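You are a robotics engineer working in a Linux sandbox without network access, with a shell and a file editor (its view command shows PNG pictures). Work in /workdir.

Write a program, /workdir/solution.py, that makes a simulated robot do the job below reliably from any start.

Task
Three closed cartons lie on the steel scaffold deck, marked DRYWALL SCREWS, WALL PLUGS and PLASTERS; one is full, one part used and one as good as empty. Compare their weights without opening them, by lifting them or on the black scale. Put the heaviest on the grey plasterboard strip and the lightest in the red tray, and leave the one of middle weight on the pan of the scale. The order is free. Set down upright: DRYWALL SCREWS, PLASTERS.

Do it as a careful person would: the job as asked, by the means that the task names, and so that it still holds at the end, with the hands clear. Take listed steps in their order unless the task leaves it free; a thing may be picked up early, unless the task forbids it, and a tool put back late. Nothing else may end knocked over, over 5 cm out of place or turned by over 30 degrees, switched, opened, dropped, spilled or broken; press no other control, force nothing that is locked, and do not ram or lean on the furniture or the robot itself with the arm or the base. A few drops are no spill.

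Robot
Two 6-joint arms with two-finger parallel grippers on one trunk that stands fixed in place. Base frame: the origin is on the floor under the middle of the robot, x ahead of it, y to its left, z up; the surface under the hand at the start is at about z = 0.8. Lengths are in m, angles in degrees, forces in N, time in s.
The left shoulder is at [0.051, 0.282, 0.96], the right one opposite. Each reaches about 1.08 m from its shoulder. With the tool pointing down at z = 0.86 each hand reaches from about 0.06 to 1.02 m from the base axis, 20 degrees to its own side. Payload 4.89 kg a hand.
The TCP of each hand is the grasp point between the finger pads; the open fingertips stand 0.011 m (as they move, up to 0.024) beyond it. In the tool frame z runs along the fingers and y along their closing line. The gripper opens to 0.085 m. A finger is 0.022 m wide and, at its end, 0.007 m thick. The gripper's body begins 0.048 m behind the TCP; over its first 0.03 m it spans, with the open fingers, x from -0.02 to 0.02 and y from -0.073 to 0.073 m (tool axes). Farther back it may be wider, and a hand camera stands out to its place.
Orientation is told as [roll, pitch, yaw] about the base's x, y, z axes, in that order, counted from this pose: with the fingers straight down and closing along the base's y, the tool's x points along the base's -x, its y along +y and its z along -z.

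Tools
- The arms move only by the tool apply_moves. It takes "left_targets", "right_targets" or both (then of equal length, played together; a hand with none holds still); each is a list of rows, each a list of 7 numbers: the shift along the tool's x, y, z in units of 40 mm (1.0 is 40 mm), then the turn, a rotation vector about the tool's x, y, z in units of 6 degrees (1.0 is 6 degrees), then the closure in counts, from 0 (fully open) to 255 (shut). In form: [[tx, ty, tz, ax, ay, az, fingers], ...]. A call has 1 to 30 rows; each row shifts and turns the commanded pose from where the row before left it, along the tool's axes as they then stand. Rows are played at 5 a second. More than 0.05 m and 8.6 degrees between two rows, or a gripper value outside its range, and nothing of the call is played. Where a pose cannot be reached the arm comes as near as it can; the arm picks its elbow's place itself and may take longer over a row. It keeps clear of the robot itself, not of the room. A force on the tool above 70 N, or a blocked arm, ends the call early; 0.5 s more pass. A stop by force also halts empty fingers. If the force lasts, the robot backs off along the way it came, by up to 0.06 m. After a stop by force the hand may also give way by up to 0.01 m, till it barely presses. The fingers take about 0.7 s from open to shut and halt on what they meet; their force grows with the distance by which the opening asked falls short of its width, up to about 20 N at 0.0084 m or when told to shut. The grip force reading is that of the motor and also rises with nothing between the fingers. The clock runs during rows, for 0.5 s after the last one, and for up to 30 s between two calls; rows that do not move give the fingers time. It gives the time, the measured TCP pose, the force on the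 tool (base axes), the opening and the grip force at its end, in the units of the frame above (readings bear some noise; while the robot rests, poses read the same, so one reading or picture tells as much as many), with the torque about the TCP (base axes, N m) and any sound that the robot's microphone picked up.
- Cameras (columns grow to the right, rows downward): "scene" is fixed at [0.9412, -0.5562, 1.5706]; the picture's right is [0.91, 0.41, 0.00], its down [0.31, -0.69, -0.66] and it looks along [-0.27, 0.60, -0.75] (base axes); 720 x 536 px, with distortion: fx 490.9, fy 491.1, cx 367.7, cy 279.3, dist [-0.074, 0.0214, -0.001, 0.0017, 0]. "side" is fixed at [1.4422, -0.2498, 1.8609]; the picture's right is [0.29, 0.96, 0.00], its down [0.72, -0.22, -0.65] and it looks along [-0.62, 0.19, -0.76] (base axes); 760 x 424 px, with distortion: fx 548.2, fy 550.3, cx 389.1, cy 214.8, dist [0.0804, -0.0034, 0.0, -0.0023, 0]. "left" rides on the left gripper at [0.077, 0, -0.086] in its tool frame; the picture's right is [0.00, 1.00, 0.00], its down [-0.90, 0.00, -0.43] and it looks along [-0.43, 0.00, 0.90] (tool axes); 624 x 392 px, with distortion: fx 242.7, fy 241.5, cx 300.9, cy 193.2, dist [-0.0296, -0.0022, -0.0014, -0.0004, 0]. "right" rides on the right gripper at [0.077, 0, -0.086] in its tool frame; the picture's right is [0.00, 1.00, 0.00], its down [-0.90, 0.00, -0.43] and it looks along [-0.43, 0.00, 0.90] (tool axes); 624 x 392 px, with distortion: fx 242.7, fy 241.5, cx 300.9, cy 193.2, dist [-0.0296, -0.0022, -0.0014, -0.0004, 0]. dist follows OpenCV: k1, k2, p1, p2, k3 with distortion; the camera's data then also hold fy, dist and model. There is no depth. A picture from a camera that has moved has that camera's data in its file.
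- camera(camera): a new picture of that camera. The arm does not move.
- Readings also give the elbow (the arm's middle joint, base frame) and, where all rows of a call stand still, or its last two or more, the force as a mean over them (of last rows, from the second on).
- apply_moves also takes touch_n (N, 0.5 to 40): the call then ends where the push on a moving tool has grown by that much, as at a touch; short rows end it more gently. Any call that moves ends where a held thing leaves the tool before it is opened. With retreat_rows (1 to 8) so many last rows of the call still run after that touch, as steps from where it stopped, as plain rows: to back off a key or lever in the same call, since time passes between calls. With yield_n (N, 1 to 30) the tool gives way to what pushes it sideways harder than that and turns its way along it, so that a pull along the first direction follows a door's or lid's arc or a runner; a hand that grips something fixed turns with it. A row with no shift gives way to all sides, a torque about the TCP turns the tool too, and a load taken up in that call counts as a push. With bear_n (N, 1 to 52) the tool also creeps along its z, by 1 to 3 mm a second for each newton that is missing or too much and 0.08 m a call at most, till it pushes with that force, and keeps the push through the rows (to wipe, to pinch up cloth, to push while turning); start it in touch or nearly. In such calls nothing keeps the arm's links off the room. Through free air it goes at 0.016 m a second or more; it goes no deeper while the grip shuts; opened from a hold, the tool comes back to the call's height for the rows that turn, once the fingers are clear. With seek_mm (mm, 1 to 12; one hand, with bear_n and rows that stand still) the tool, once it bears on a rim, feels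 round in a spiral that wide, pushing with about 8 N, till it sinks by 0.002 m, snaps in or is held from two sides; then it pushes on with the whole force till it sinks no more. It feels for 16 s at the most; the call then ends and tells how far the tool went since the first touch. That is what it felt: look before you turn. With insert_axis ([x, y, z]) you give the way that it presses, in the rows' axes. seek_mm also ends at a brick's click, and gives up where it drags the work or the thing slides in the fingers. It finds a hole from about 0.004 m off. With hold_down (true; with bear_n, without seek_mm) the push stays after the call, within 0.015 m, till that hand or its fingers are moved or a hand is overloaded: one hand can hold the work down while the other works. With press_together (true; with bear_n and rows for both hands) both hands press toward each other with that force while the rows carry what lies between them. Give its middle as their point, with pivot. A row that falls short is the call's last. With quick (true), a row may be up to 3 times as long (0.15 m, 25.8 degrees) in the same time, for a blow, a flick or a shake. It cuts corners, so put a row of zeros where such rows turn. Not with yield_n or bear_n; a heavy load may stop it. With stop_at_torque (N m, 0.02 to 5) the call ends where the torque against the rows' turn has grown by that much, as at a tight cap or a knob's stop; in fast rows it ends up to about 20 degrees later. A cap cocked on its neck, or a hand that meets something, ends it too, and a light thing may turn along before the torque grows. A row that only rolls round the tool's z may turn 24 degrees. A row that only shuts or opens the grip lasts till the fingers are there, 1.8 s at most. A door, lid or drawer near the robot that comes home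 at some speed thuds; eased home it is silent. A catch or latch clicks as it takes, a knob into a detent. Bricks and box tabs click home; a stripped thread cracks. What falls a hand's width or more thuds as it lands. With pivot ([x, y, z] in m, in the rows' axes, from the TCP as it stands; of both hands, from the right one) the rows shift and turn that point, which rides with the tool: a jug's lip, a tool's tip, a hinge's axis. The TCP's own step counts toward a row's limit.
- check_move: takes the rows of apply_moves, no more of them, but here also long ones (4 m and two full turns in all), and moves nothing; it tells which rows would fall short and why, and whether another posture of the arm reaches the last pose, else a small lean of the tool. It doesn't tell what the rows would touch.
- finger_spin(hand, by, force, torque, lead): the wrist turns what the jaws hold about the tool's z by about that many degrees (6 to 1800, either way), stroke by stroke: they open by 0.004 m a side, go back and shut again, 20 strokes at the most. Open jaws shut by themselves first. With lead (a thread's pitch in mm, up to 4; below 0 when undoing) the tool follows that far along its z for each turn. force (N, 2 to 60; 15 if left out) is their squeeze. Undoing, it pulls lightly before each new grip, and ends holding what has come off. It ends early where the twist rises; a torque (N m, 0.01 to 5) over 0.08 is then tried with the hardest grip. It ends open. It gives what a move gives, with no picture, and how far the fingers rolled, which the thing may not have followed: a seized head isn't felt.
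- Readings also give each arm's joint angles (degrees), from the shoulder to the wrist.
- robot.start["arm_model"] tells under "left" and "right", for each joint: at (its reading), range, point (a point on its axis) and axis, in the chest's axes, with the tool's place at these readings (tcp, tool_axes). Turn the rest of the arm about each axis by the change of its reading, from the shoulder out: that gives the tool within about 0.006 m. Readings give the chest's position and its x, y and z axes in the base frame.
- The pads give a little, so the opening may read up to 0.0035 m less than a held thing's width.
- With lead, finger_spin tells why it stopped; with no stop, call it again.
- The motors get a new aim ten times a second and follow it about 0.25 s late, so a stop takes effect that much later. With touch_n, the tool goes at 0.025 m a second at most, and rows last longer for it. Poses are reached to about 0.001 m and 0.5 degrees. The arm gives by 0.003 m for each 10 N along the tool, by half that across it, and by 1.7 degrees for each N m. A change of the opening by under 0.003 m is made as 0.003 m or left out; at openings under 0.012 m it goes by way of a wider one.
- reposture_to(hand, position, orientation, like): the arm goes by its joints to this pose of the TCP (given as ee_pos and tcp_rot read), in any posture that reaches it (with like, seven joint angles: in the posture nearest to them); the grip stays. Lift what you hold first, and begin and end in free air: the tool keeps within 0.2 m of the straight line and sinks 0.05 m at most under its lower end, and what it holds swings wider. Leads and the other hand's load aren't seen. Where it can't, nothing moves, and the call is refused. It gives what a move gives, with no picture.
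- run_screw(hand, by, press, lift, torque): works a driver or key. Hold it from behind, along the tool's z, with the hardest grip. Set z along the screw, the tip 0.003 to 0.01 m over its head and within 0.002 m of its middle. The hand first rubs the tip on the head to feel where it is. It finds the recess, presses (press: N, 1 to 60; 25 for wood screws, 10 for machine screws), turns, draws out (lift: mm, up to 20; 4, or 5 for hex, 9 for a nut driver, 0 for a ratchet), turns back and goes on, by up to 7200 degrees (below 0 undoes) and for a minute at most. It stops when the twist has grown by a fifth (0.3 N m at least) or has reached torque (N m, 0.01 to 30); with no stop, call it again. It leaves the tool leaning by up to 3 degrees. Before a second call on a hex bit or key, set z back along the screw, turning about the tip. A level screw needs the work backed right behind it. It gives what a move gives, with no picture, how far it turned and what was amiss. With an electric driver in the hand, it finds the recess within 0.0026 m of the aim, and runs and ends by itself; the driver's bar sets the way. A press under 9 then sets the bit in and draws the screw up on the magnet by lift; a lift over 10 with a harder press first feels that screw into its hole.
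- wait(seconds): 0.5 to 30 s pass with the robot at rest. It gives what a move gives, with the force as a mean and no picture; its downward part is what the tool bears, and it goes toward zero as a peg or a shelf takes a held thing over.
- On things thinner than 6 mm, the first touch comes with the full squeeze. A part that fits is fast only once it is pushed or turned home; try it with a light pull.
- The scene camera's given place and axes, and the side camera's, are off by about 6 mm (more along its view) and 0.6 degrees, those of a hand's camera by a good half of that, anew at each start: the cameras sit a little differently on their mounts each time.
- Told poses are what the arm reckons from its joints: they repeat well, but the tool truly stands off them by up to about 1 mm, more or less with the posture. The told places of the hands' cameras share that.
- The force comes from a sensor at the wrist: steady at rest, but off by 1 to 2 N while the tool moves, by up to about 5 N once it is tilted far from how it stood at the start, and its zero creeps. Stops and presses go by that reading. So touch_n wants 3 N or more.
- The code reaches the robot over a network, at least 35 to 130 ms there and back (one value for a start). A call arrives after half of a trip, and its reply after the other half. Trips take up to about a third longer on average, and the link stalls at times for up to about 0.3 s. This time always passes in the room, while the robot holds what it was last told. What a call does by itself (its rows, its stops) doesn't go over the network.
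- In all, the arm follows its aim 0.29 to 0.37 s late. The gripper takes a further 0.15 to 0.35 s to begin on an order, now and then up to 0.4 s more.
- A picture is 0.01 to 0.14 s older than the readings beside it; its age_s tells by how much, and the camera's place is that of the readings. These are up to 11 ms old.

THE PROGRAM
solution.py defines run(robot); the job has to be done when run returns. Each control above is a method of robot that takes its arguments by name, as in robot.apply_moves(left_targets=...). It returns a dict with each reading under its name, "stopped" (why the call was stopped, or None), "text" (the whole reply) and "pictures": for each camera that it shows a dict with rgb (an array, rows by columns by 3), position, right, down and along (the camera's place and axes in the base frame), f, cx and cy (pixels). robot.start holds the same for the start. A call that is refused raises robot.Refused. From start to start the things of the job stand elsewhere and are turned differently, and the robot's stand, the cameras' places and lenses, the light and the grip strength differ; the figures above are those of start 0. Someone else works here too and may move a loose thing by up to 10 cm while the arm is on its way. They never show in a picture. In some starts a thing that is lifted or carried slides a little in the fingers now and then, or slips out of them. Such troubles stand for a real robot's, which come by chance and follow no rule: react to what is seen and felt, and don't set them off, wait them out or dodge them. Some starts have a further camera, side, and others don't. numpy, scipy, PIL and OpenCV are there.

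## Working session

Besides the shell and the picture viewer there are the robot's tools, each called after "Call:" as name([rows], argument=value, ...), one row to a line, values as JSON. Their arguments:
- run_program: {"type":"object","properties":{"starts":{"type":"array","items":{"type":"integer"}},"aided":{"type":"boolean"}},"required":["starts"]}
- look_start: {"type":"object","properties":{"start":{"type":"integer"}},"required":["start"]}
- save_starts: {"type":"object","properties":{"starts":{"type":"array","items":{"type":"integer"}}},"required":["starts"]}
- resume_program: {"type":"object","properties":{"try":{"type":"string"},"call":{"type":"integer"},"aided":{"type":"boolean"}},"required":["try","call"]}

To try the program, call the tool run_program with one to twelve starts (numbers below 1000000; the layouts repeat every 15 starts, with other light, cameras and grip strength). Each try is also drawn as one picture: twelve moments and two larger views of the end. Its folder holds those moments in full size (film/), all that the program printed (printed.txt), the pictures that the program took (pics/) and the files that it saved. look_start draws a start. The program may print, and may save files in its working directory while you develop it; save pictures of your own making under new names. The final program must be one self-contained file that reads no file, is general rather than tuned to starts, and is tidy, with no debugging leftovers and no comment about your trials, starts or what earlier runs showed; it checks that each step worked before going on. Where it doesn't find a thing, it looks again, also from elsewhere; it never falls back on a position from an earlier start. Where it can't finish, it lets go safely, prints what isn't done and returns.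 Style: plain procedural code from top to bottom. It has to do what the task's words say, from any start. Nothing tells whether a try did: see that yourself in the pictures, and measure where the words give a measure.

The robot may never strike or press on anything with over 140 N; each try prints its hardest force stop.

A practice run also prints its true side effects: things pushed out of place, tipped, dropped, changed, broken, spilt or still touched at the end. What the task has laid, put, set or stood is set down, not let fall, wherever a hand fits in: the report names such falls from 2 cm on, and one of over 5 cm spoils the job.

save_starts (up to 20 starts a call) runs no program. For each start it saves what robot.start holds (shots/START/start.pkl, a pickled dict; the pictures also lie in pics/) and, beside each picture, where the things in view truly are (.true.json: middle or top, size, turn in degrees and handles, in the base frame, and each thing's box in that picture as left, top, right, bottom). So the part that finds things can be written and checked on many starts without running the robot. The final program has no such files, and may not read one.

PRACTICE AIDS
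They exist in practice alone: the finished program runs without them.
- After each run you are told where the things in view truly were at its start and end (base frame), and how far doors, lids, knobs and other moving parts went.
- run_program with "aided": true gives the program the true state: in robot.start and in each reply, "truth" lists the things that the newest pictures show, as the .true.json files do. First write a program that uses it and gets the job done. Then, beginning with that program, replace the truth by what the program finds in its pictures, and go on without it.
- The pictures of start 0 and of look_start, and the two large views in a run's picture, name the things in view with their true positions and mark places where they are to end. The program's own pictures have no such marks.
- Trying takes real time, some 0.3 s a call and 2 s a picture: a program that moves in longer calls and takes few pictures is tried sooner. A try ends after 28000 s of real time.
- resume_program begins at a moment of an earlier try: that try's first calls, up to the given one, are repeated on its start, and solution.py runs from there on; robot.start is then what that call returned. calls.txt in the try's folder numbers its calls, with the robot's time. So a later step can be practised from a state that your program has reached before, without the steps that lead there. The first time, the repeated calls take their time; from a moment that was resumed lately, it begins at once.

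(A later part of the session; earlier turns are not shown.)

```bash
cd /workdir; ls; ls dev runs; wc -l dev/main.py; sed -n 1,330p dev/main.py
```

```text
dev
pics
runs
shots
solution.py
start0
dev:
a.jpg
aided_v1.py
b.jpg
common.py
m0.jpg
m1.jpg
m2.jpg
main.py
main_v2.py
main_v3.py
mk.sh
o0.txt
o1.txt
per.py
rl.py
scen.py
t1.py
t2.py
t3.py
t4.py
t5.py
t6.py
t7.py
t8.py
t9.py
tr.sh
wrap.py

runs:
002_start0
003_start4
004_start1
004_start13
004_start4
004_start6
005_start20
005_start21
005_start22
005_start23
005_start24
005_start25
005_start26
005_start27
005_start28
005_start29
005_start30
005_start31
006_start32
006_start43
007_start34
007_start39
007_start42
007_start46
007_start47
007_start48
008_start39
008_start42
008_start46
009_start41
009_start45
009_start50
009_start52
009_start53
009_start63
1020 dev/main.py
"""Weighs three cartons by lifting them, then sorts them onto the strip, the scale and the tray.

A pose is a 4 x 4 matrix in the base frame. A thing's frame lies at its middle, with x along its length and z up.
Things are found by matching drawn models of their print or outline to the camera pictures.
"""
from functools import lru_cache
from itertools import product
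from types import SimpleNamespace

import cv2
import numpy as np
from scipy.spatial.transform import Rotation
from scipy.special import ndtr

SCREWS, PLUGS, PLASTERS = CARTONS = ('DRYWALL SCREWS', 'WALL PLUGS', 'PLASTERS')
STRIP, SCALE, TRAY = PLACES = ('plasterboard strip', 'scale', 'red tray')  # from heaviest to lightest
SIZE = {SCREWS: np.array([0.13, 0.075, 0.08]), PLUGS: np.array([0.11, 0.075, 0.06]),
        PLASTERS: np.array([0.08, 0.04, 0.06]), STRIP: np.array([0.27, 0.075, 0.016]),
        SCALE: np.array([0.17, 0.22, 0.018]), TRAY: np.array([0.20, 0.15, 0.05])}
DECK = 0.80
CLUTTER_HEIGHT = 0.075  # of the tools that lie about
TRAY_WALL = 0.005
TOLERANCE = {STRIP: (0.055, 0.018), SCALE: (0.025, 0.025), TRAY: (0.05, 0.04)}  # of a carton's middle, along and across
PAN_OFFSET = 0.018  # from the scale's middle to the middle of its pan, away from the display
WORK_MIDDLE, WORK_RADIUS = np.array([0.72, 0.0, DECK]), 0.52

# Colours are (brightness, redness). A carton's print: its ink and the lengths of its three lines of text.
PAPER, BLACK, GREY, RED, BLUE = (1.0, 0.0), (0.15, 0.0), (0.55, 0.0), (0.45, 0.55), (0.45, -0.45)
PRINT = {SCREWS: (RED, 0.64, 1.68, 0.69), PLUGS: (BLUE, 0.64, 1.15, 0.53), PLASTERS: (BLUE, 0.58, 0.92, 0.55)}
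# The printed faces (the top and both long sides), each as its rightward, upward and outward direction.
FACES = np.array([[(1, 0, 0), (0, 1, 0), (0, 0, 1)], [(1, 0, 0), (0, 0, 1), (0, -1, 0)],
                  [(-1, 0, 0), (0, 0, 1), (0, 1, 0)]], float)

SIDE = {'left': 1, 'right': -1}
TOOL_DOWN = np.diag([-1.0, 1.0, -1.0])
FULL_OPENING = 0.085
SHOULDER, ARM_LENGTH = np.array([0.06, 0.42, 0.96]), 0.812  # of the left arm; the right one is its mirror image
GENTLE_SQUEEZE = 0.003  # by how much the jaws are first set narrower than a carton
FIRM_GRIP = 25  # N, for a carton with something in it
OVERLAPS = (0.047, 0.039, 0.031, 0.023, 0.015)  # how far the fingertips may reach down a carton's sides
LEAST_ROOM = 0.004  # between the gripper and other things
PARKED = (0.56, 0.46, 1.06)
SURVEYS = (((0.78, 0.22, 1.12), (0.56, 0.22, 1.15)), ((0.66, 0.36, 1.15), (0.45, 0.15, 1.05)))
DETOUR_COST, AWKWARD_COST = 10, 25  # against about 1 for leaning the gripper by 15 degrees
MOST_JOBS, MOST_DETOURS = 40, 6


# ---------------------------------------------------------------- geometry

def pose_of(rotation=np.eye(3), position=np.zeros(3)):
    pose = np.zeros(np.broadcast_shapes(np.shape(rotation)[:-2], np.shape(position)[:-1]) + (4, 4))
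    pose[..., :3, :3], pose[..., :3, 3], pose[..., 3, 3] = rotation, position, 1
    return pose


def turn(axis, degrees):
    return Rotation.from_rotvec(np.multiply.outer(degrees, np.eye(3)['xyz'.index(axis)]), degrees=True).as_matrix()


def headings(step):
    return turn('z', np.arange(0, 360, step))


def shifted(pose, by):
    return pose_of(position=by) @ pose


def placed(pose, points):
    return points @ pose[..., :3, :3].swapaxes(-1, -2) + pose[..., None, :3, 3]


def lattice(*axes):
    return np.stack(np.meshgrid(*axes, indexing='ij'), -1).reshape(-1, len(axes)).astype(float)


def corners(name):
    return lattice(*[(-0.5, 0.5)] * 3) * SIZE[name]


def half_height(name, pose):
    return np.abs(pose[..., 2, :3]) @ SIZE[name] / 2


def alike(a, b, distance, degrees):
    cosine = (np.sum(a[..., :3, :3] * b[..., :3, :3], axis=(-1, -2)) - 1) / 2
    return (np.linalg.norm(a[..., :3, 3] - b[..., :3, 3], axis=-1) < distance) & (cosine > np.cos(np.radians(degrees)))


def is_tipped(pose):
    return pose[2, 2] < 0.7


def laid_flat(pose):
    """The nearest pose with one face level, and the angle to it."""
    axis = np.abs(pose[2, :3]).argmax()
    back = Rotation.align_vectors([(0, 0, 1)], [pose[:3, axis] * np.sign(pose[2, axis])])[0]
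    return pose_of(back.as_matrix() @ pose[:3, :3], pose[:3, 3]), np.degrees(back.magnitude())


def distance_to(name, pose, points):
    """Distance of points from a thing's surface, negative inside it."""
    def to_box(local, size):
        beyond = np.abs(local) - size / 2
        return np.linalg.norm(np.maximum(beyond, 0), axis=-1) + np.minimum(beyond.max(-1), 0)
    local = (points - pose[:3, 3]) @ pose[:3, :3]
    if name != TRAY:
        return to_box(local, SIZE[name])
    hollow = SIZE[TRAY] + (-2 * TRAY_WALL, -2 * TRAY_WALL, 1)
    return np.maximum(to_box(local, SIZE[TRAY]), -to_box(local - (0, 0, 0.5 + TRAY_WALL), hollow))


def floor_of(place):
    return DECK + (TRAY_WALL if place == TRAY else SIZE[place][2])


def floor_under(things, point):
    for place in PLACES:
        if place in things:
            local = (point - things[place][:3, 3]) @ things[place][:3, :3]
            if np.all(np.abs(local[:2]) < SIZE[place][:2] / 2):
                return floor_of(place)
    return DECK


def gap_under(things, name, pose):
    return pose[2, 3] - half_height(name, pose) - floor_under(things, pose[:3, 3])


def stands_upright(things, name):
    return things[name][2, 2] > 0.999 and abs(gap_under(things, name, things[name])) < 0.005


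def finger_length(opening):
    """How far the fingertips stand beyond the TCP."""
    return 0.011 + 0.013 * np.sqrt(max(1 - (opening / FULL_OPENING) ** 2, 0))


# ---------------------------------------------------------------- pictures

def make_view(picture):
    """A camera's geometry with its white-balanced picture: brightness, redness, and 1 where nothing hides it."""
    rgb = picture['rgb'].astype(np.float32)
    grey = rgb.mean(2)
    rgb /= np.median(rgb[(grey >= np.median(grey)) & (grey <= np.percentile(grey, 90))], axis=0) + 1
    return SimpleNamespace(position=np.array(picture['position'], float), dist=list(picture.get('dist', [0] * 5)),
                           axes=np.array([picture['right'], picture['down'], picture['along']]),
                           fx=picture['f'], fy=picture.get('fy', picture['f']), cx=picture['cx'], cy=picture['cy'],
                           image=np.dstack([rgb.mean(2), rgb[..., 0] - rgb[..., 1:].max(2), np.ones_like(grey)]),
                           blurs={}, trust=1.0)


def project(view, points):
    x, y, depth = np.moveaxis(((points - view.position) @ view.axes.T).astype(np.float32), -1, 0)
    x, y = x / np.maximum(depth, 1e-3), y / np.maximum(depth, 1e-3)
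    k1, k2, p1, p2, k3 = map(float, view.dist)
    r2 = np.minimum(x * x + y * y, 3.5)
    gain = 1 + r2 * (k1 + r2 * (k2 + r2 * k3))
    u = view.cx + view.fx * (x * gain + 2 * p1 * x * y + p2 * (r2 + 2 * x * x))
    v = view.cy + view.fy * (y * gain + 2 * p2 * x * y + p1 * (r2 + 2 * y * y))
    return np.clip(np.stack([u, v], -1), -9999, 9999).astype(np.float32)


def sample(image, pixels):
    return cv2.remap(image, pixels, None, cv2.INTER_LINEAR)


def colours_at(view, points, blur):
    """What the camera sees at rows of points, smoothed over about `blur` metres."""
    pixels = blur * view.fx / np.linalg.norm(points[::5, ::5].mean((0, 1)) - view.position)
    level = round(np.log2(max(pixels ** 2 - 0.6, 0.1)))
    if level not in view.blurs:
        view.blurs[level] = cv2.GaussianBlur(view.image, (0, 0), 2 ** (level / 2))
    return sample(view.blurs[level], project(view, points))


def hide(view, points):
    """Leaves out the part of the picture that the hull of these points covers."""
    points = points[(points - view.position) @ view.axes[2] > 0.01]
    if len(points) > 2:
        outline = cv2.convexHull(project(view, points).astype(np.int32))
        view.image[cv2.fillConvexPoly(np.zeros(view.image.shape[:2], np.uint8), outline, 1) > 0, 2] = 0
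        view.blurs.clear()


def hide_gripper(view, tool, opening):
    half, tip = opening / 2, finger_length(opening)
    hide(view, placed(tool, lattice((-0.022, 0.022), (-0.045, 0.045), (-0.09, -0.05))))
    for s in (-1, 1):
        finger = lattice((-0.013, 0.013), (s * (half - 0.001), s * (half + 0.015)), (tip - 0.045, tip + 0.001))
        knuckle = lattice((-0.02, 0.02), (s * (half - 0.001), s * (half + 0.034)), (tip - 0.06, tip - 0.04))
        root = lattice((-0.02, 0.02), (s * 0.01, s * 0.075), (-0.08,))
        hide(view, placed(tool, finger))
        hide(view, placed(tool, np.vstack([knuckle, root])))


def mount_error(shots):
    """How far a hand camera sits off its told place (tool axes), from the edges of the open finger pads."""
    view, tool = shots[0]
    image = cv2.GaussianBlur(np.mean([np.log(v.image[..., 0] + 0.05) for v, _ in shots], 0), (0, 0), 0.7)
    run = np.linspace(0.1, 0.9, 14)[:, None]
    edges = (((0.011, 0.011), (-0.011, 0.011), (0, 0, -1)), ((-0.011, 0.011), (-0.011, -0.026), (1, 0, 0)),
             ((0.011, 0.011), (0.011, -0.026), (-1, 0, 0)))
    points = np.vstack([np.insert(a + run * np.subtract(b, a), 1, s * 0.0427, axis=1)
                        for s in (-1, 1) for a, b, _ in edges])
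    inward = np.repeat([way for _, _, way in edges] * 2, len(run), axis=0)
    on, inside, ahead = (project(view, placed(tool, points + 0.001 * way))
                         for way in (0, inward, np.cross(inward, (0, 1, 0))))
    across = (ahead - on)[:, ::-1] * np.float32([1, -1]) / np.linalg.norm(ahead - on, axis=1, keepdims=True)
    across *= np.sign(np.sum(across * (inside - on), 1, keepdims=True))
    best = np.zeros(3)
    for step, counts, width in ((0.001, (11, 11, 16), 2), (0.00025, (5, 5, 8), 1)):
        offsets = best + step * lattice(*(range(-n, n + 1) for n in counts))
        pixels = project(view, placed(tool, points - offsets[:, None]))
        contrast = sample(image, pixels - width * across) - sample(image, pixels + width * across)
        best = offsets[np.clip(contrast, -0.6, 0.6).mean(1).argmax()]
    return best


# ---------------------------------------------------------------- models of the things

def drawn_face(axes, middle, size, blur, ground, patches):
    """Sample points of a flat face with their colours. A patch is (left, right, top, bottom, colour, cover)."""
    u, v = lattice(*((np.arange(n) + 0.5) / n for n in (size / blur / (1.5, 1.3)).astype(int))).T
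    colours = np.tile(ground, (len(u), 1))
    sharp = size / blur
    for left, right, top, bottom, colour, cover in patches:
        share = ((ndtr((u - left) * sharp[0]) - ndtr((u - right) * sharp[0]))
                 * (ndtr((v - top) * sharp[1]) - ndtr((v - bottom) * sharp[1])))
        colours += cover * share[:, None] * (colour - colours)
    points = middle + np.outer(u - 0.5, axes[0]) * size[0] + np.outer(0.5 - v, axes[1]) * size[1]
    return SimpleNamespace(points=points, colours=colours.astype(np.float32), blur=blur, middle=middle, out=axes[2],
                           area=size.prod(), band=middle + 0.352 * size[1] * axes[1], walls=None)


@lru_cache(None)
def faces_of(name, fineness):
    """A carton's printed faces, or a place's outline from above, blurred to a share of the thing's width."""
    if name in PLACES:
        size = SIZE[name][:2] + 0.05
        left, top = 0.025 / size
        patches = [(left, 1 - left, top, 1 - top, {STRIP: PAPER, SCALE: BLACK, TRAY: RED}[name], 1)]
        if name == SCALE:
            patches.append((0.36, 0.64, 0.765, 0.865, GREY, 1))
        face = drawn_face(FACES[0], SIZE[name] * (0, 0, 0.5), size, 0.1 / fineness, GREY, patches)
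        if name == TRAY:
            nearest = (np.abs(face.points[:, :2]) - size / 2).argmax(1)
            face.walls = np.eye(3)[nearest] * np.sign(face.points)
            face.colours[:, 0] = 0
        return [face]
    ink, brand, title, note = PRINT[name]
    faces = []
    for axes in FACES:
        width, height, depth = np.abs(axes) @ SIZE[name]
        aspect = height / width
        fit = min(1, 0.86 / (title * aspect))
        half = fit * title * aspect / 2
        patches = [(0, 1, 0.033, 0.263, ink, 1), (0.08, 0.08 + brand * aspect, 0.08, 0.23, PAPER, 0.42),
                   (0.5 - half, 0.5 + half, 0.43 - 0.108 * fit, 0.43 + 0.108 * fit, BLACK, 0.66),
                   (0.06, 0.06 + note * aspect, 0.578, 0.716, ink, 0.36),
                   (0.06, 0.59, 0.77, 0.95, BLACK, 0.1), (0.693, 0.935, 0.70, 0.89, BLACK, 0.42)]
        printed = 0.98 * np.array([width, height])
        faces.append(drawn_face(axes, axes[2] * depth / 2, printed, SIZE[name][1] / fineness, PAPER, patches))
    return faces


def pixel_area(view, face, pose):
    ray = view.position - placed(pose, face.middle[None])[..., 0, :]
    distance = np.linalg.norm(ray, axis=-1)
    facing = np.sum(ray * (pose[..., :3, :3] @ face.out), -1) / distance
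    return np.where(facing > 0.25, facing * face.area * (view.fx / distance) ** 2, 0)


def colours_on(view, face, poses):
    """What the view shows at a face's points for each pose, and which of them are in view."""
    points = placed(poses, face.points)
    if face.walls is not None:  # the tray's outline is the foot of its near walls and the rim of its far ones
        outward = face.walls @ poses[:, :3, :3].swapaxes(1, 2)
        points[np.sum(outward * (view.position - points), -1) > 0, 2] = DECK
    seen = colours_at(view, points, face.blur)
    return seen[..., :2] * face.colours.any(0), (seen[..., 2:] > 0.9).astype(np.float32)


def normalised(colours, shown):
    count = shown.sum(-2, keepdims=True) + 1e-6
    centred = (colours - (colours * shown).sum(-2, keepdims=True) / count) * shown
    return centred / np.sqrt((centred ** 2).sum((-1, -2), keepdims=True) + 2e-4 * count)


def correlation(view, face, poses):
    """For each pose, how like the face the picture is there, and the share of the face that is in view."""
    likeness, share = [], []
    for first in range(0, len(poses), 2000):
        seen, shown = colours_on(view, face, poses[first:first + 2000])
        likeness.append((normalised(seen, shown) * normalised(face.colours, shown)).sum((1, 2)))
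        share.append(shown.mean((1, 2)))
    return np.concatenate(likeness), np.concatenate(share)


def refine(views, name, pose, free, levels):
    """Gauss-Newton fit of a thing's model to the views. `free` picks from three shifts and three turns."""
    steps = (np.eye(6) * np.repeat([1, 2 / SIZE[name][0]], 3))[list(free)]

    def stepped(by):
        return pose_of(Rotation.from_rotvec(by[..., 3:]).as_matrix() @ pose[:3, :3], pose[:3, 3] + by[..., :3])

    for fineness in levels:
        faces = faces_of(name, fineness)
        for _ in range(10):
            probes = stepped(np.vstack([np.zeros(6), steps, -steps]) * 0.4 * faces[0].blur)
            errors = []
            for view, face in product(views, faces):
                area = pixel_area(view, face, pose)
                if area > 0:
                    seen, shown = colours_on(view, face, probes)
                    seen, drawn = normalised(seen, shown[0]), normalised(face.colours, shown[0])
                    weight = view.trust * np.sqrt(area * shown[0].mean()) * max((seen[0] * drawn).sum(), 0) ** 2
                    errors.append(weight * (seen - drawn).reshape(len(probes), -1))
            if not errors:
                break
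            errors = np.hstack(errors)
            slopes = (errors[1:1 + len(steps)] - errors[1 + len(steps):]) / 0.8
            normal = slopes @ slopes.T
            normal += np.eye(len(steps)) * (1e-3 * np.trace(normal) / len(steps) + 1e-9)
            change = np.clip(-np.linalg.solve(normal, slopes @ errors[0]), -2, 2)
            pose = stepped(change @ steps * faces[0].blur)
            if np.abs(change).max() < 0.03:
                break
    return pose
```

```bash
cd /workdir; sed -n 330,700p dev/main.py
```

```text
# ---------------------------------------------------------------- finding the things

def band_points(view, name, near, radius):
    """Points at a carton's height where the view shows a narrow band of its ink."""
    step = SIZE[name][1] / 12
    axis = np.arange(-radius, radius, step)
    grid = (lattice(axis, axis, [DECK + SIZE[name][2]]) + (*near[:2], 0)).reshape(len(axis), len(axis), 3)
    seen = colours_at(view, grid, step / 2)
    tint = (np.sign(PRINT[name][0][1]) * seen[..., 1] / (seen[..., 0] + 0.2) * (seen[..., 2] > 0.5)).astype(np.float32)
    ridge = cv2.morphologyEx(tint, cv2.MORPH_TOPHAT, np.ones((7, 7)))
    keep = (ridge > 0.12) & (tint > 0.12) & (ridge > 0.6 * cv2.dilate(ridge, np.ones((3, 3))))
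    return grid[keep][np.argsort(-ridge[keep])[:400]]


def carton_guesses(view, name, near, radius, attitudes):
    """The few poses, with a printed band on such a point, that suit the view best."""
    rays = band_points(view, name, near, radius) - view.position
    scored = []
    for face in faces_of(name, 16):
        turned = pose_of(attitudes)[(attitudes @ face.out)[:, 2] > -0.5]
        bands = turned[:, :3, :3] @ face.band
        heights = DECK + half_height(name, turned) + bands[:, 2] - view.position[2]
        middles = view.position + rays[:, None] * (heights / rays[:, 2:])[..., None] - bands
        poses = pose_of(turned[:, :3, :3], middles).reshape(-1, 4, 4)
        poses = poses[pixel_area(view, face, poses) > 250]
        if len(poses):
            likeness, share = correlation(view, face, poses)
            score = likeness * np.minimum(share / 0.7, 1)
            scored += [(score[k], poses[k]) for k in np.argsort(-score)[:150] if score[k] > 0.5]
    guesses = []
    for _, pose in sorted(scored, key=lambda item: -item[0]):
        if len(guesses) < 4 + len(attitudes) // 36 and not any(alike(pose, other, 0.02, 25) for other in guesses):
            guesses.append(pose)
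    return guesses


def evidence_for(view, name, pose):
    """How strongly the view shows the carton at this pose; 0 unless one of its faces matches well."""
    evidence, best = 0, 0
    for face in faces_of(name, 32):
        likeness, share = (value[0] for value in correlation(view, face, pose[None]))
        pixels = share * pixel_area(view, face, pose)
        if share > 0.4 and pixels > 200:
            evidence += max(likeness - 0.5, 0) * np.sqrt(pixels)
            best = max(best, likeness)
    return evidence if best > 0.68 else 0


def sighting(things, view, name, guess, height=None):
    """Fits a carton's place and heading to one view, at this height or else resting on what is under it."""
    pose = refine([view], name, guess, (0, 1, 2, 5), (16, 32))
    if sum(pixel_area(view, face, pose) for face in faces_of(name, 32)) > 4000:
        pose = refine([view], name, pose, (0, 1, 2, 5), (64,))
    evidence, ray = evidence_for(view, name, pose), pose[:3, 3] - view.position
    gap = gap_under(things, name, pose) if height is None else pose[2, 3] - height
    if evidence == 0 or abs(gap) > 0.004 + 0.05 * np.linalg.norm(ray):
        return None
    return SimpleNamespace(pose=shifted(pose, -gap * ray / ray[2]), evidence=evidence, view=view)


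def best_supported(sightings, distance=0.03, degrees=30):
    """The sightings, one a view, of the pose with the most evidence; the most trusted of them first."""
    sightings = sorted(filter(None, sightings), key=lambda s: s.evidence * s.view.trust)
    groups = [list({id(s.view): s for s in sightings if alike(s.pose, lead.pose, distance, degrees)}.values())
              for lead in sightings]
    group = max(groups, key=lambda members: sum(s.evidence for s in members), default=[])
    return sorted(group, key=lambda s: -s.evidence * s.view.trust)


def find_fallen(things, views, name):
    """The pose of a carton that may lie any way up or lean on something, fitted to all views at once. Or None."""
    attitudes = np.concatenate([headings(10) @ turn(axis, angle) for axis, angle in
                                (('x', 0), ('x', 90), ('x', -90), ('x', 180), ('y', 90), ('y', -90))])
    seen = []
    for view in views:
        for guess in carton_guesses(view, name, WORK_MIDDLE, WORK_RADIUS, attitudes):
            pose = refine([view], name, refine([view], name, guess, (0, 1, 2, 5), (16,)), range(6), (32,))
            evidence = evidence_for(view, name, pose)
            if evidence and -0.04 < gap_under(things, name, pose) < 0.12:
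                seen.append(SimpleNamespace(pose=pose, evidence=evidence, view=view))
    seen = best_supported(seen, 0.04, 40)
    if len(seen) < 2:
        return None
    rays = [s.pose[:3, 3] - s.view.position for s in seen]
    firmness = [s.evidence * (np.eye(3) - 0.97 * np.outer(ray, ray) / (ray @ ray)) for s, ray in zip(seen, rays)]
    middle = np.linalg.solve(sum(firmness), sum(firm @ s.pose[:3, 3] for s, firm in zip(seen, firmness)))
    attitude = Rotation.from_matrix([s.pose[:3, :3] for s in seen]).mean([s.evidence ** 2 for s in seen])
    pose = refine([s.view for s in seen], name, pose_of(attitude.as_matrix(), middle), range(6), (16, 32))
    flat, lean = laid_flat(pose)
    gap = gap_under(things, name, flat)
    return pose if lean > 6 or abs(gap) > 0.012 else shifted(flat, (0, 0, -gap))


def place_scores(views, name, poses, fineness):
    face, total, weights = faces_of(name, fineness)[0], 0, 1
    for view in views:
        likeness, share = correlation(view, face, poses)
        total, weights = total + likeness * share * (share > 0.3), weights + share
    return total / weights


def find_place(views, name, near, radius):
    """The pose of the strip, scale or tray that suits all views best, and its score."""
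    axis = np.arange(-radius, radius, 0.02)
    middles = lattice(axis[np.abs(axis) < 0.34], axis, [DECK + SIZE[name][2] / 2]) + (*near[:2], 0)
    poses = pose_of(turn('z', np.arange(0, 180, 15))[:, None], middles).reshape(-1, 4, 4)
    guesses = []
    for pose in poses[np.argsort(-place_scores(views, name, poses, 6))[:40]]:
        if len(guesses) < 3 and not any(alike(pose, other, 0.05, 40) for other in guesses):
            guesses.append(pose)
    if name == SCALE:
        guesses += [pose @ pose_of(turn('z', 180)) for pose in guesses]
    fitted = np.array([refine(views, name, pose, (0, 1, 5), (8, 16)) for pose in guesses])
    scores = place_scores(views, name, fitted, 16)
    return fitted[scores.argmax()], scores.max()


# ---------------------------------------------------------------- the arms

def tool_pose(position, angles=(0, 0, 0)):
    return pose_of(Rotation.from_euler('xyz', angles, degrees=True).as_matrix() @ TOOL_DOWN, position)


def angles_of(tool):
    return Rotation.from_matrix(tool[..., :3, :3] @ TOOL_DOWN).as_euler('xyz', degrees=True)


def tool_of(readings, hand):
    return tool_pose(readings[hand + '_ee_pos'], readings[hand + '_tcp_rot'])


def at_height(tool, height):
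    return shifted(tool, np.multiply.outer(height - tool[..., 2, 3], (0, 0, 1)))


def wrist_joints(hand, tool):
    """The arm's joints from the hand up to the forearm, measured from the shoulder's axis."""
    wrist = tool[..., :3, 3] - 0.242 * tool[..., :3, 2] - SHOULDER * (1, SIDE[hand], 1)
    swing = SIDE[hand] * np.arcsin(np.minimum(0.133 / np.hypot(wrist[..., 0], wrist[..., 1]), 1))
    heading = np.arctan2(wrist[..., 1], wrist[..., 0]) + swing
    across = np.stack([-np.sin(heading), np.cos(heading), 0 * heading], -1)
    ahead = np.cross(tool[..., :3, 2], across)
    bend = wrist - 0.1 * ahead / np.linalg.norm(ahead, axis=-1, keepdims=True)
    return wrist, bend, bend + SIDE[hand] * 0.133 * across


def within_reach(hand, tool):
    stretch = np.linalg.norm(wrist_joints(hand, tool)[2], axis=-1)
    yaw = np.degrees(np.arctan2(-tool[..., 1, 0], -tool[..., 0, 0]))
    return (stretch < ARM_LENGTH) & (np.abs(yaw) < 120) & (tool[..., 2, 2] < -0.62)


def path_between(hand, start, end, shares):
    """Poses along the straight way, drawn in toward the shoulder where the arm is too short for it."""
    first, last = (np.r_[tool[:3, 3], angles_of(tool)] for tool in (start, end))
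    path = first + np.outer(shares, last - first)
    path = tool_pose(path[:, :3], path[:, 3:])
    for _ in range(3):
        forearm = wrist_joints(hand, path)[2]
        excess = np.maximum(np.linalg.norm(forearm, axis=1, keepdims=True) - ARM_LENGTH - 0.002, 0)
        path = shifted(path, -excess * forearm * (1, 1, 0) / ARM_LENGTH)
    return path


def hide_arm(view, readings, hand):
    tool = tool_of(readings, hand)
    joints = [placed(tool, np.array([(0, 0, -0.04)]))[0],
              *(np.array(wrist_joints(hand, tool)) + SHOULDER * (1, SIDE[hand], 1)), readings[hand + '_elbow']]
    for ends in zip(joints, joints[1:]):
        hide(view, np.vstack([end + lattice(*[(-0.055, 0.055)] * 3) for end in ends]))


@lru_cache(None)
def gripper_shape(opening):
    """Points on the fingers, and on the rest of the hand with its camera, in the tool's frame."""
    tip = finger_length(max(opening - 0.016, 0))
    profile = ((0, 0), (0.008, 0), (0.014, 0.012), (0.014, 0.03), (0.014, 0.045), (0.032, 0.052))
    fingers = [(x, s * (opening / 2 + out), tip - up)
               for x in np.linspace(-0.012, 0.012, 5) for s in (-1, 1) for out, up in profile]
    body = np.vstack([lattice((-0.02, 0.02), np.linspace(-0.07, 0.07, 7), (-0.048,)),
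                      lattice((0.05, 0.075, 0.1), np.linspace(-0.045, 0.045, 4), (-0.07,)),
                      lattice((-0.045, 0.045), (-0.045, 0, 0.045), (-0.1, -0.15, -0.2))])
    return np.array(fingers), body


def carton_shape(name):
    """Points all over a carton's surface."""
    points = lattice(*[np.linspace(-0.5, 0.5, 5)] * 3)
    return points[np.abs(points).max(1) == 0.5] * SIZE[name]


def closure(opening):
    return int(np.clip(round(255 * (1 - opening / FULL_OPENING)), 0, 255))


def move(S, hand, target, step=0.04, touch=None):
    """Moves to a pose, at most `step` a row and easing in and out. True if the hand got there."""
    start, shares = tool_of(S.now, hand), np.linspace(0, 1, 60)
    path = path_between(hand, start, target, shares)
    lengths = np.maximum(np.linalg.norm(np.diff(path[:, :3, 3], axis=0), axis=1) / step,
                         np.abs(np.diff(angles_of(path), axis=0)).sum(1) / 7.5)
    progress = np.r_[0, np.cumsum(lengths + 1e-9)]
    middles = np.arange(int(progress[-1]) + 3) + 0.5
    pace = np.minimum(np.minimum(middles, middles[::-1]) / 2, 1)
    shares = np.interp(progress[-1] * np.cumsum(pace) / pace.sum(), progress, shares)
    path = np.concatenate([start[None], path_between(hand, start, target, np.r_[shares, 1])])
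    steps = np.linalg.inv(path[:-1]) @ path[1:]
    turns = Rotation.from_matrix(steps[:, :3, :3]).as_rotvec(degrees=True)
    rows = [[*row, closure(S.opening[hand])] for row in np.c_[steps[:, :3, 3] / 0.04, turns / 6].tolist()]
    guard = {'touch_n': touch} if touch else {}
    for first in range(0, len(rows), 30):
        S.now = S.robot.apply_moves(**{hand + '_targets': rows[first:first + 30]}, **guard)
        if S.now['stopped']:
            return False
    return bool(alike(tool_of(S.now, hand), path[-1], 0.012, 5))


def move_up(S, hand, by, step=0.04, touch=None):
    return move(S, hand, shifted(tool_of(S.now, hand), (0, 0, by)), step, touch)


def set_jaws(S, hand, opening):
    S.opening[hand] = opening
    S.now = S.robot.apply_moves(**{hand + '_targets': [[0] * 6 + [closure(opening)]]})


def holding(S, hand):
    return S.now[hand + '_grasp_force'] > 2.5 and S.now[hand + '_width'] > S.opening[hand] + 0.0007


def load_on(S, hand):
    S.now = S.robot.wait(seconds=0.8)
    return -S.now[hand + '_mean force'][2]


def room_around(S, name, points):
    """For each row of points, its least distance from all things but the named one."""
    rooms = [distance_to(other, pose, points).min(-1) for other, pose in S.things.items() if other != name]
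    return np.min(rooms + [np.ones(points.shape[:-2])], 0)


def travel(S, hand, target):
    """Rises clear of everything on the way and goes to the target, or to above it. True if the hand got there."""
    start = tool_of(S.now, hand)
    shape = np.vstack(gripper_shape(S.opening[hand]))
    name, step, margin = None, 0.045, 0.03
    if S.held:
        name, step, margin = S.held.name, 0.03, 0.015
        shape = np.vstack([shape, placed(np.linalg.inv(S.held.grasp), carton_shape(name))])
    swept = placed(at_height(path_between(hand, start, target, np.linspace(0, 1, 30)), 0), shape).reshape(-1, 3)
    height = DECK + CLUTTER_HEIGHT + margin - swept[:, 2].min()
    while room_around(S, name, swept + (0, 0, height)) < margin:
        height += 0.005
    if start[2, 3] < height - 0.005 and not move(S, hand, at_height(start, height), 0.025):
        return False
    return move(S, hand, at_height(target, max(height, target[2, 3])), step)


def go_to_station(S, hand, station):
    target = tool_pose(np.multiply(station, (1, SIDE[hand], 1)))
    if not alike(tool_of(S.now, hand), target, 0.01, 5):
        if not travel(S, hand, target):
            raise RuntimeError(f'the {hand} arm was stopped on its way')


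# ---------------------------------------------------------------- looking

def take_pictures(S, cameras):
    return [(camera, S.robot.camera(camera=camera)['pictures'][camera], S.now) for camera in cameras]


def views_of(S, pictures):
    """Views with the cameras' places corrected, and with the robot and its load left out."""
    views = []
    for camera, picture, readings in pictures:
        view = make_view(picture)
        view.camera = camera
        if camera in SIDE:
            view.position += tool_of(readings, camera)[:3, :3] @ S.mounts[camera]
            hide_gripper(view, tool_of(readings, camera), readings[camera + '_width'])
        else:
            view.position += S.mounts.get(camera, 0)
            view.trust = 0.3
            for hand in SIDE:
                hide_arm(view, readings, hand)
        if S.held:
            carton = tool_of(readings, S.held.hand) @ np.linalg.inv(S.held.grasp)
            hide(view, placed(carton, 1.15 * carton_shape(S.held.name)))
        views.append(view)
    return views


def find_upright(S, views, name, near, radius, known):
    """The sightings of an upright carton near a point, the most trusted first."""
    others = {other: pose for other, pose in S.things.items() if other in CARTONS and other != name}
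    seen = [sighting(S.things, view, name, guess) for view in views
            for guess in [known, *carton_guesses(view, name, near, radius, headings(10))] if guess is not None]
    return best_supported(s for s in seen if s and all(distance_to(other, pose, s.pose[:3, 3]) > 0
                                                       for other, pose in others.items()))


def update_cartons(S, views):
    """Finds all cartons anew. The first time, they also show how far the fixed cameras are off their told places."""
    doubtful = S.unsettled | {name for name in CARTONS if name in S.things and not stands_upright(S.things, name)}
    earlier = {name: S.things.pop(name) for name in CARTONS if name in S.things}
    offsets = {}
    for name in sorted(CARTONS, key=lambda name: name in doubtful):
        seen = [] if name in doubtful else find_upright(S, views, name, WORK_MIDDLE, WORK_RADIUS, earlier.get(name))
        pose = seen[0].pose if len(seen) >= 2 else find_fallen(S.things, views, name)
        if pose is not None:
            S.things[name] = pose
        for other in seen[1:]:
            offsets.setdefault(other.view.camera, []).append(pose[:3, 3] - other.pose[:3, 3])
    S.mounts.update({camera: np.mean(found, 0) for camera, found in offsets.items() if camera not in S.mounts})


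def new_places(S, views, names):
    """The poses of those of the places that were not known yet or have been moved."""
    for view, name in product(views, CARTONS):
        if name in S.things and not (S.held and S.held.name == name):
            hide(view, placed(S.things[name], 1.1 * corners(name)))
    found = {}
    for name in names:
        known = S.things.get(name)
        if known is None:
            pose, score = find_place(views, name, WORK_MIDDLE, WORK_RADIUS)
            is_new = score > 0.4
        else:
            pose, score = find_place(views, name, known[:3, 3], 0.13)
            is_new = (score > max(place_scores(views, name, known[None], 16)[0] + 0.05, 0.25)
                      and not any(alike(pose @ pose_of(half), known, 0.015, 10) for half in headings(180)))
        if is_new:
            found[name] = pose
    return found


def survey(S):
    """Looks over the deck with all cameras, and from further places while something is missing."""
    pictures = []
    for stations in SURVEYS:
        for station, hand in product(stations, sorted(SIDE, key=lambda h: h != S.last_hand)):
            S.opening[hand] = FULL_OPENING
            go_to_station(S, hand, station)
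            pictures += take_pictures(S, [hand])
        pictures += take_pictures(S, S.fixed_cameras)
        for hand in set(SIDE) - set(S.mounts):
            own = [(hand, S.robot.start['pictures'][hand], S.robot.start)] + [p for p in pictures if p[0] == hand]
            S.mounts[hand] = mount_error([(make_view(picture), tool_of(readings, hand)) for _, picture, readings in own
                                          if readings[hand + '_width'] > FULL_OPENING - 0.001])
        update_cartons(S, views_of(S, pictures))
        S.things.update(new_places(S, views_of(S, pictures), PLACES))
        if len(S.things) == len(SIZE):
            break


def look_closely(S, hand, name):
    """Measures a carton and its neighbours with the hand's camera. False if an upright carton is not there."""
    view = views_of(S, take_pictures(S, [hand]))[0]
    for other in CARTONS:
        known = S.things.get(other)
        if other == name and stands_upright(S.things, name):
            seen = find_upright(S, [view], name, known[:3, 3], 0.16, known)
            if not seen:
                return False
            S.things[name] = seen[0].pose
        elif known is not None:
            seen = sighting(S.things, view, other, known, known[2, 3])
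            if seen and seen.evidence > 15 and alike(seen.pose, known, 0.02, 10):
                S.things[other] = seen.pose
    return True
```

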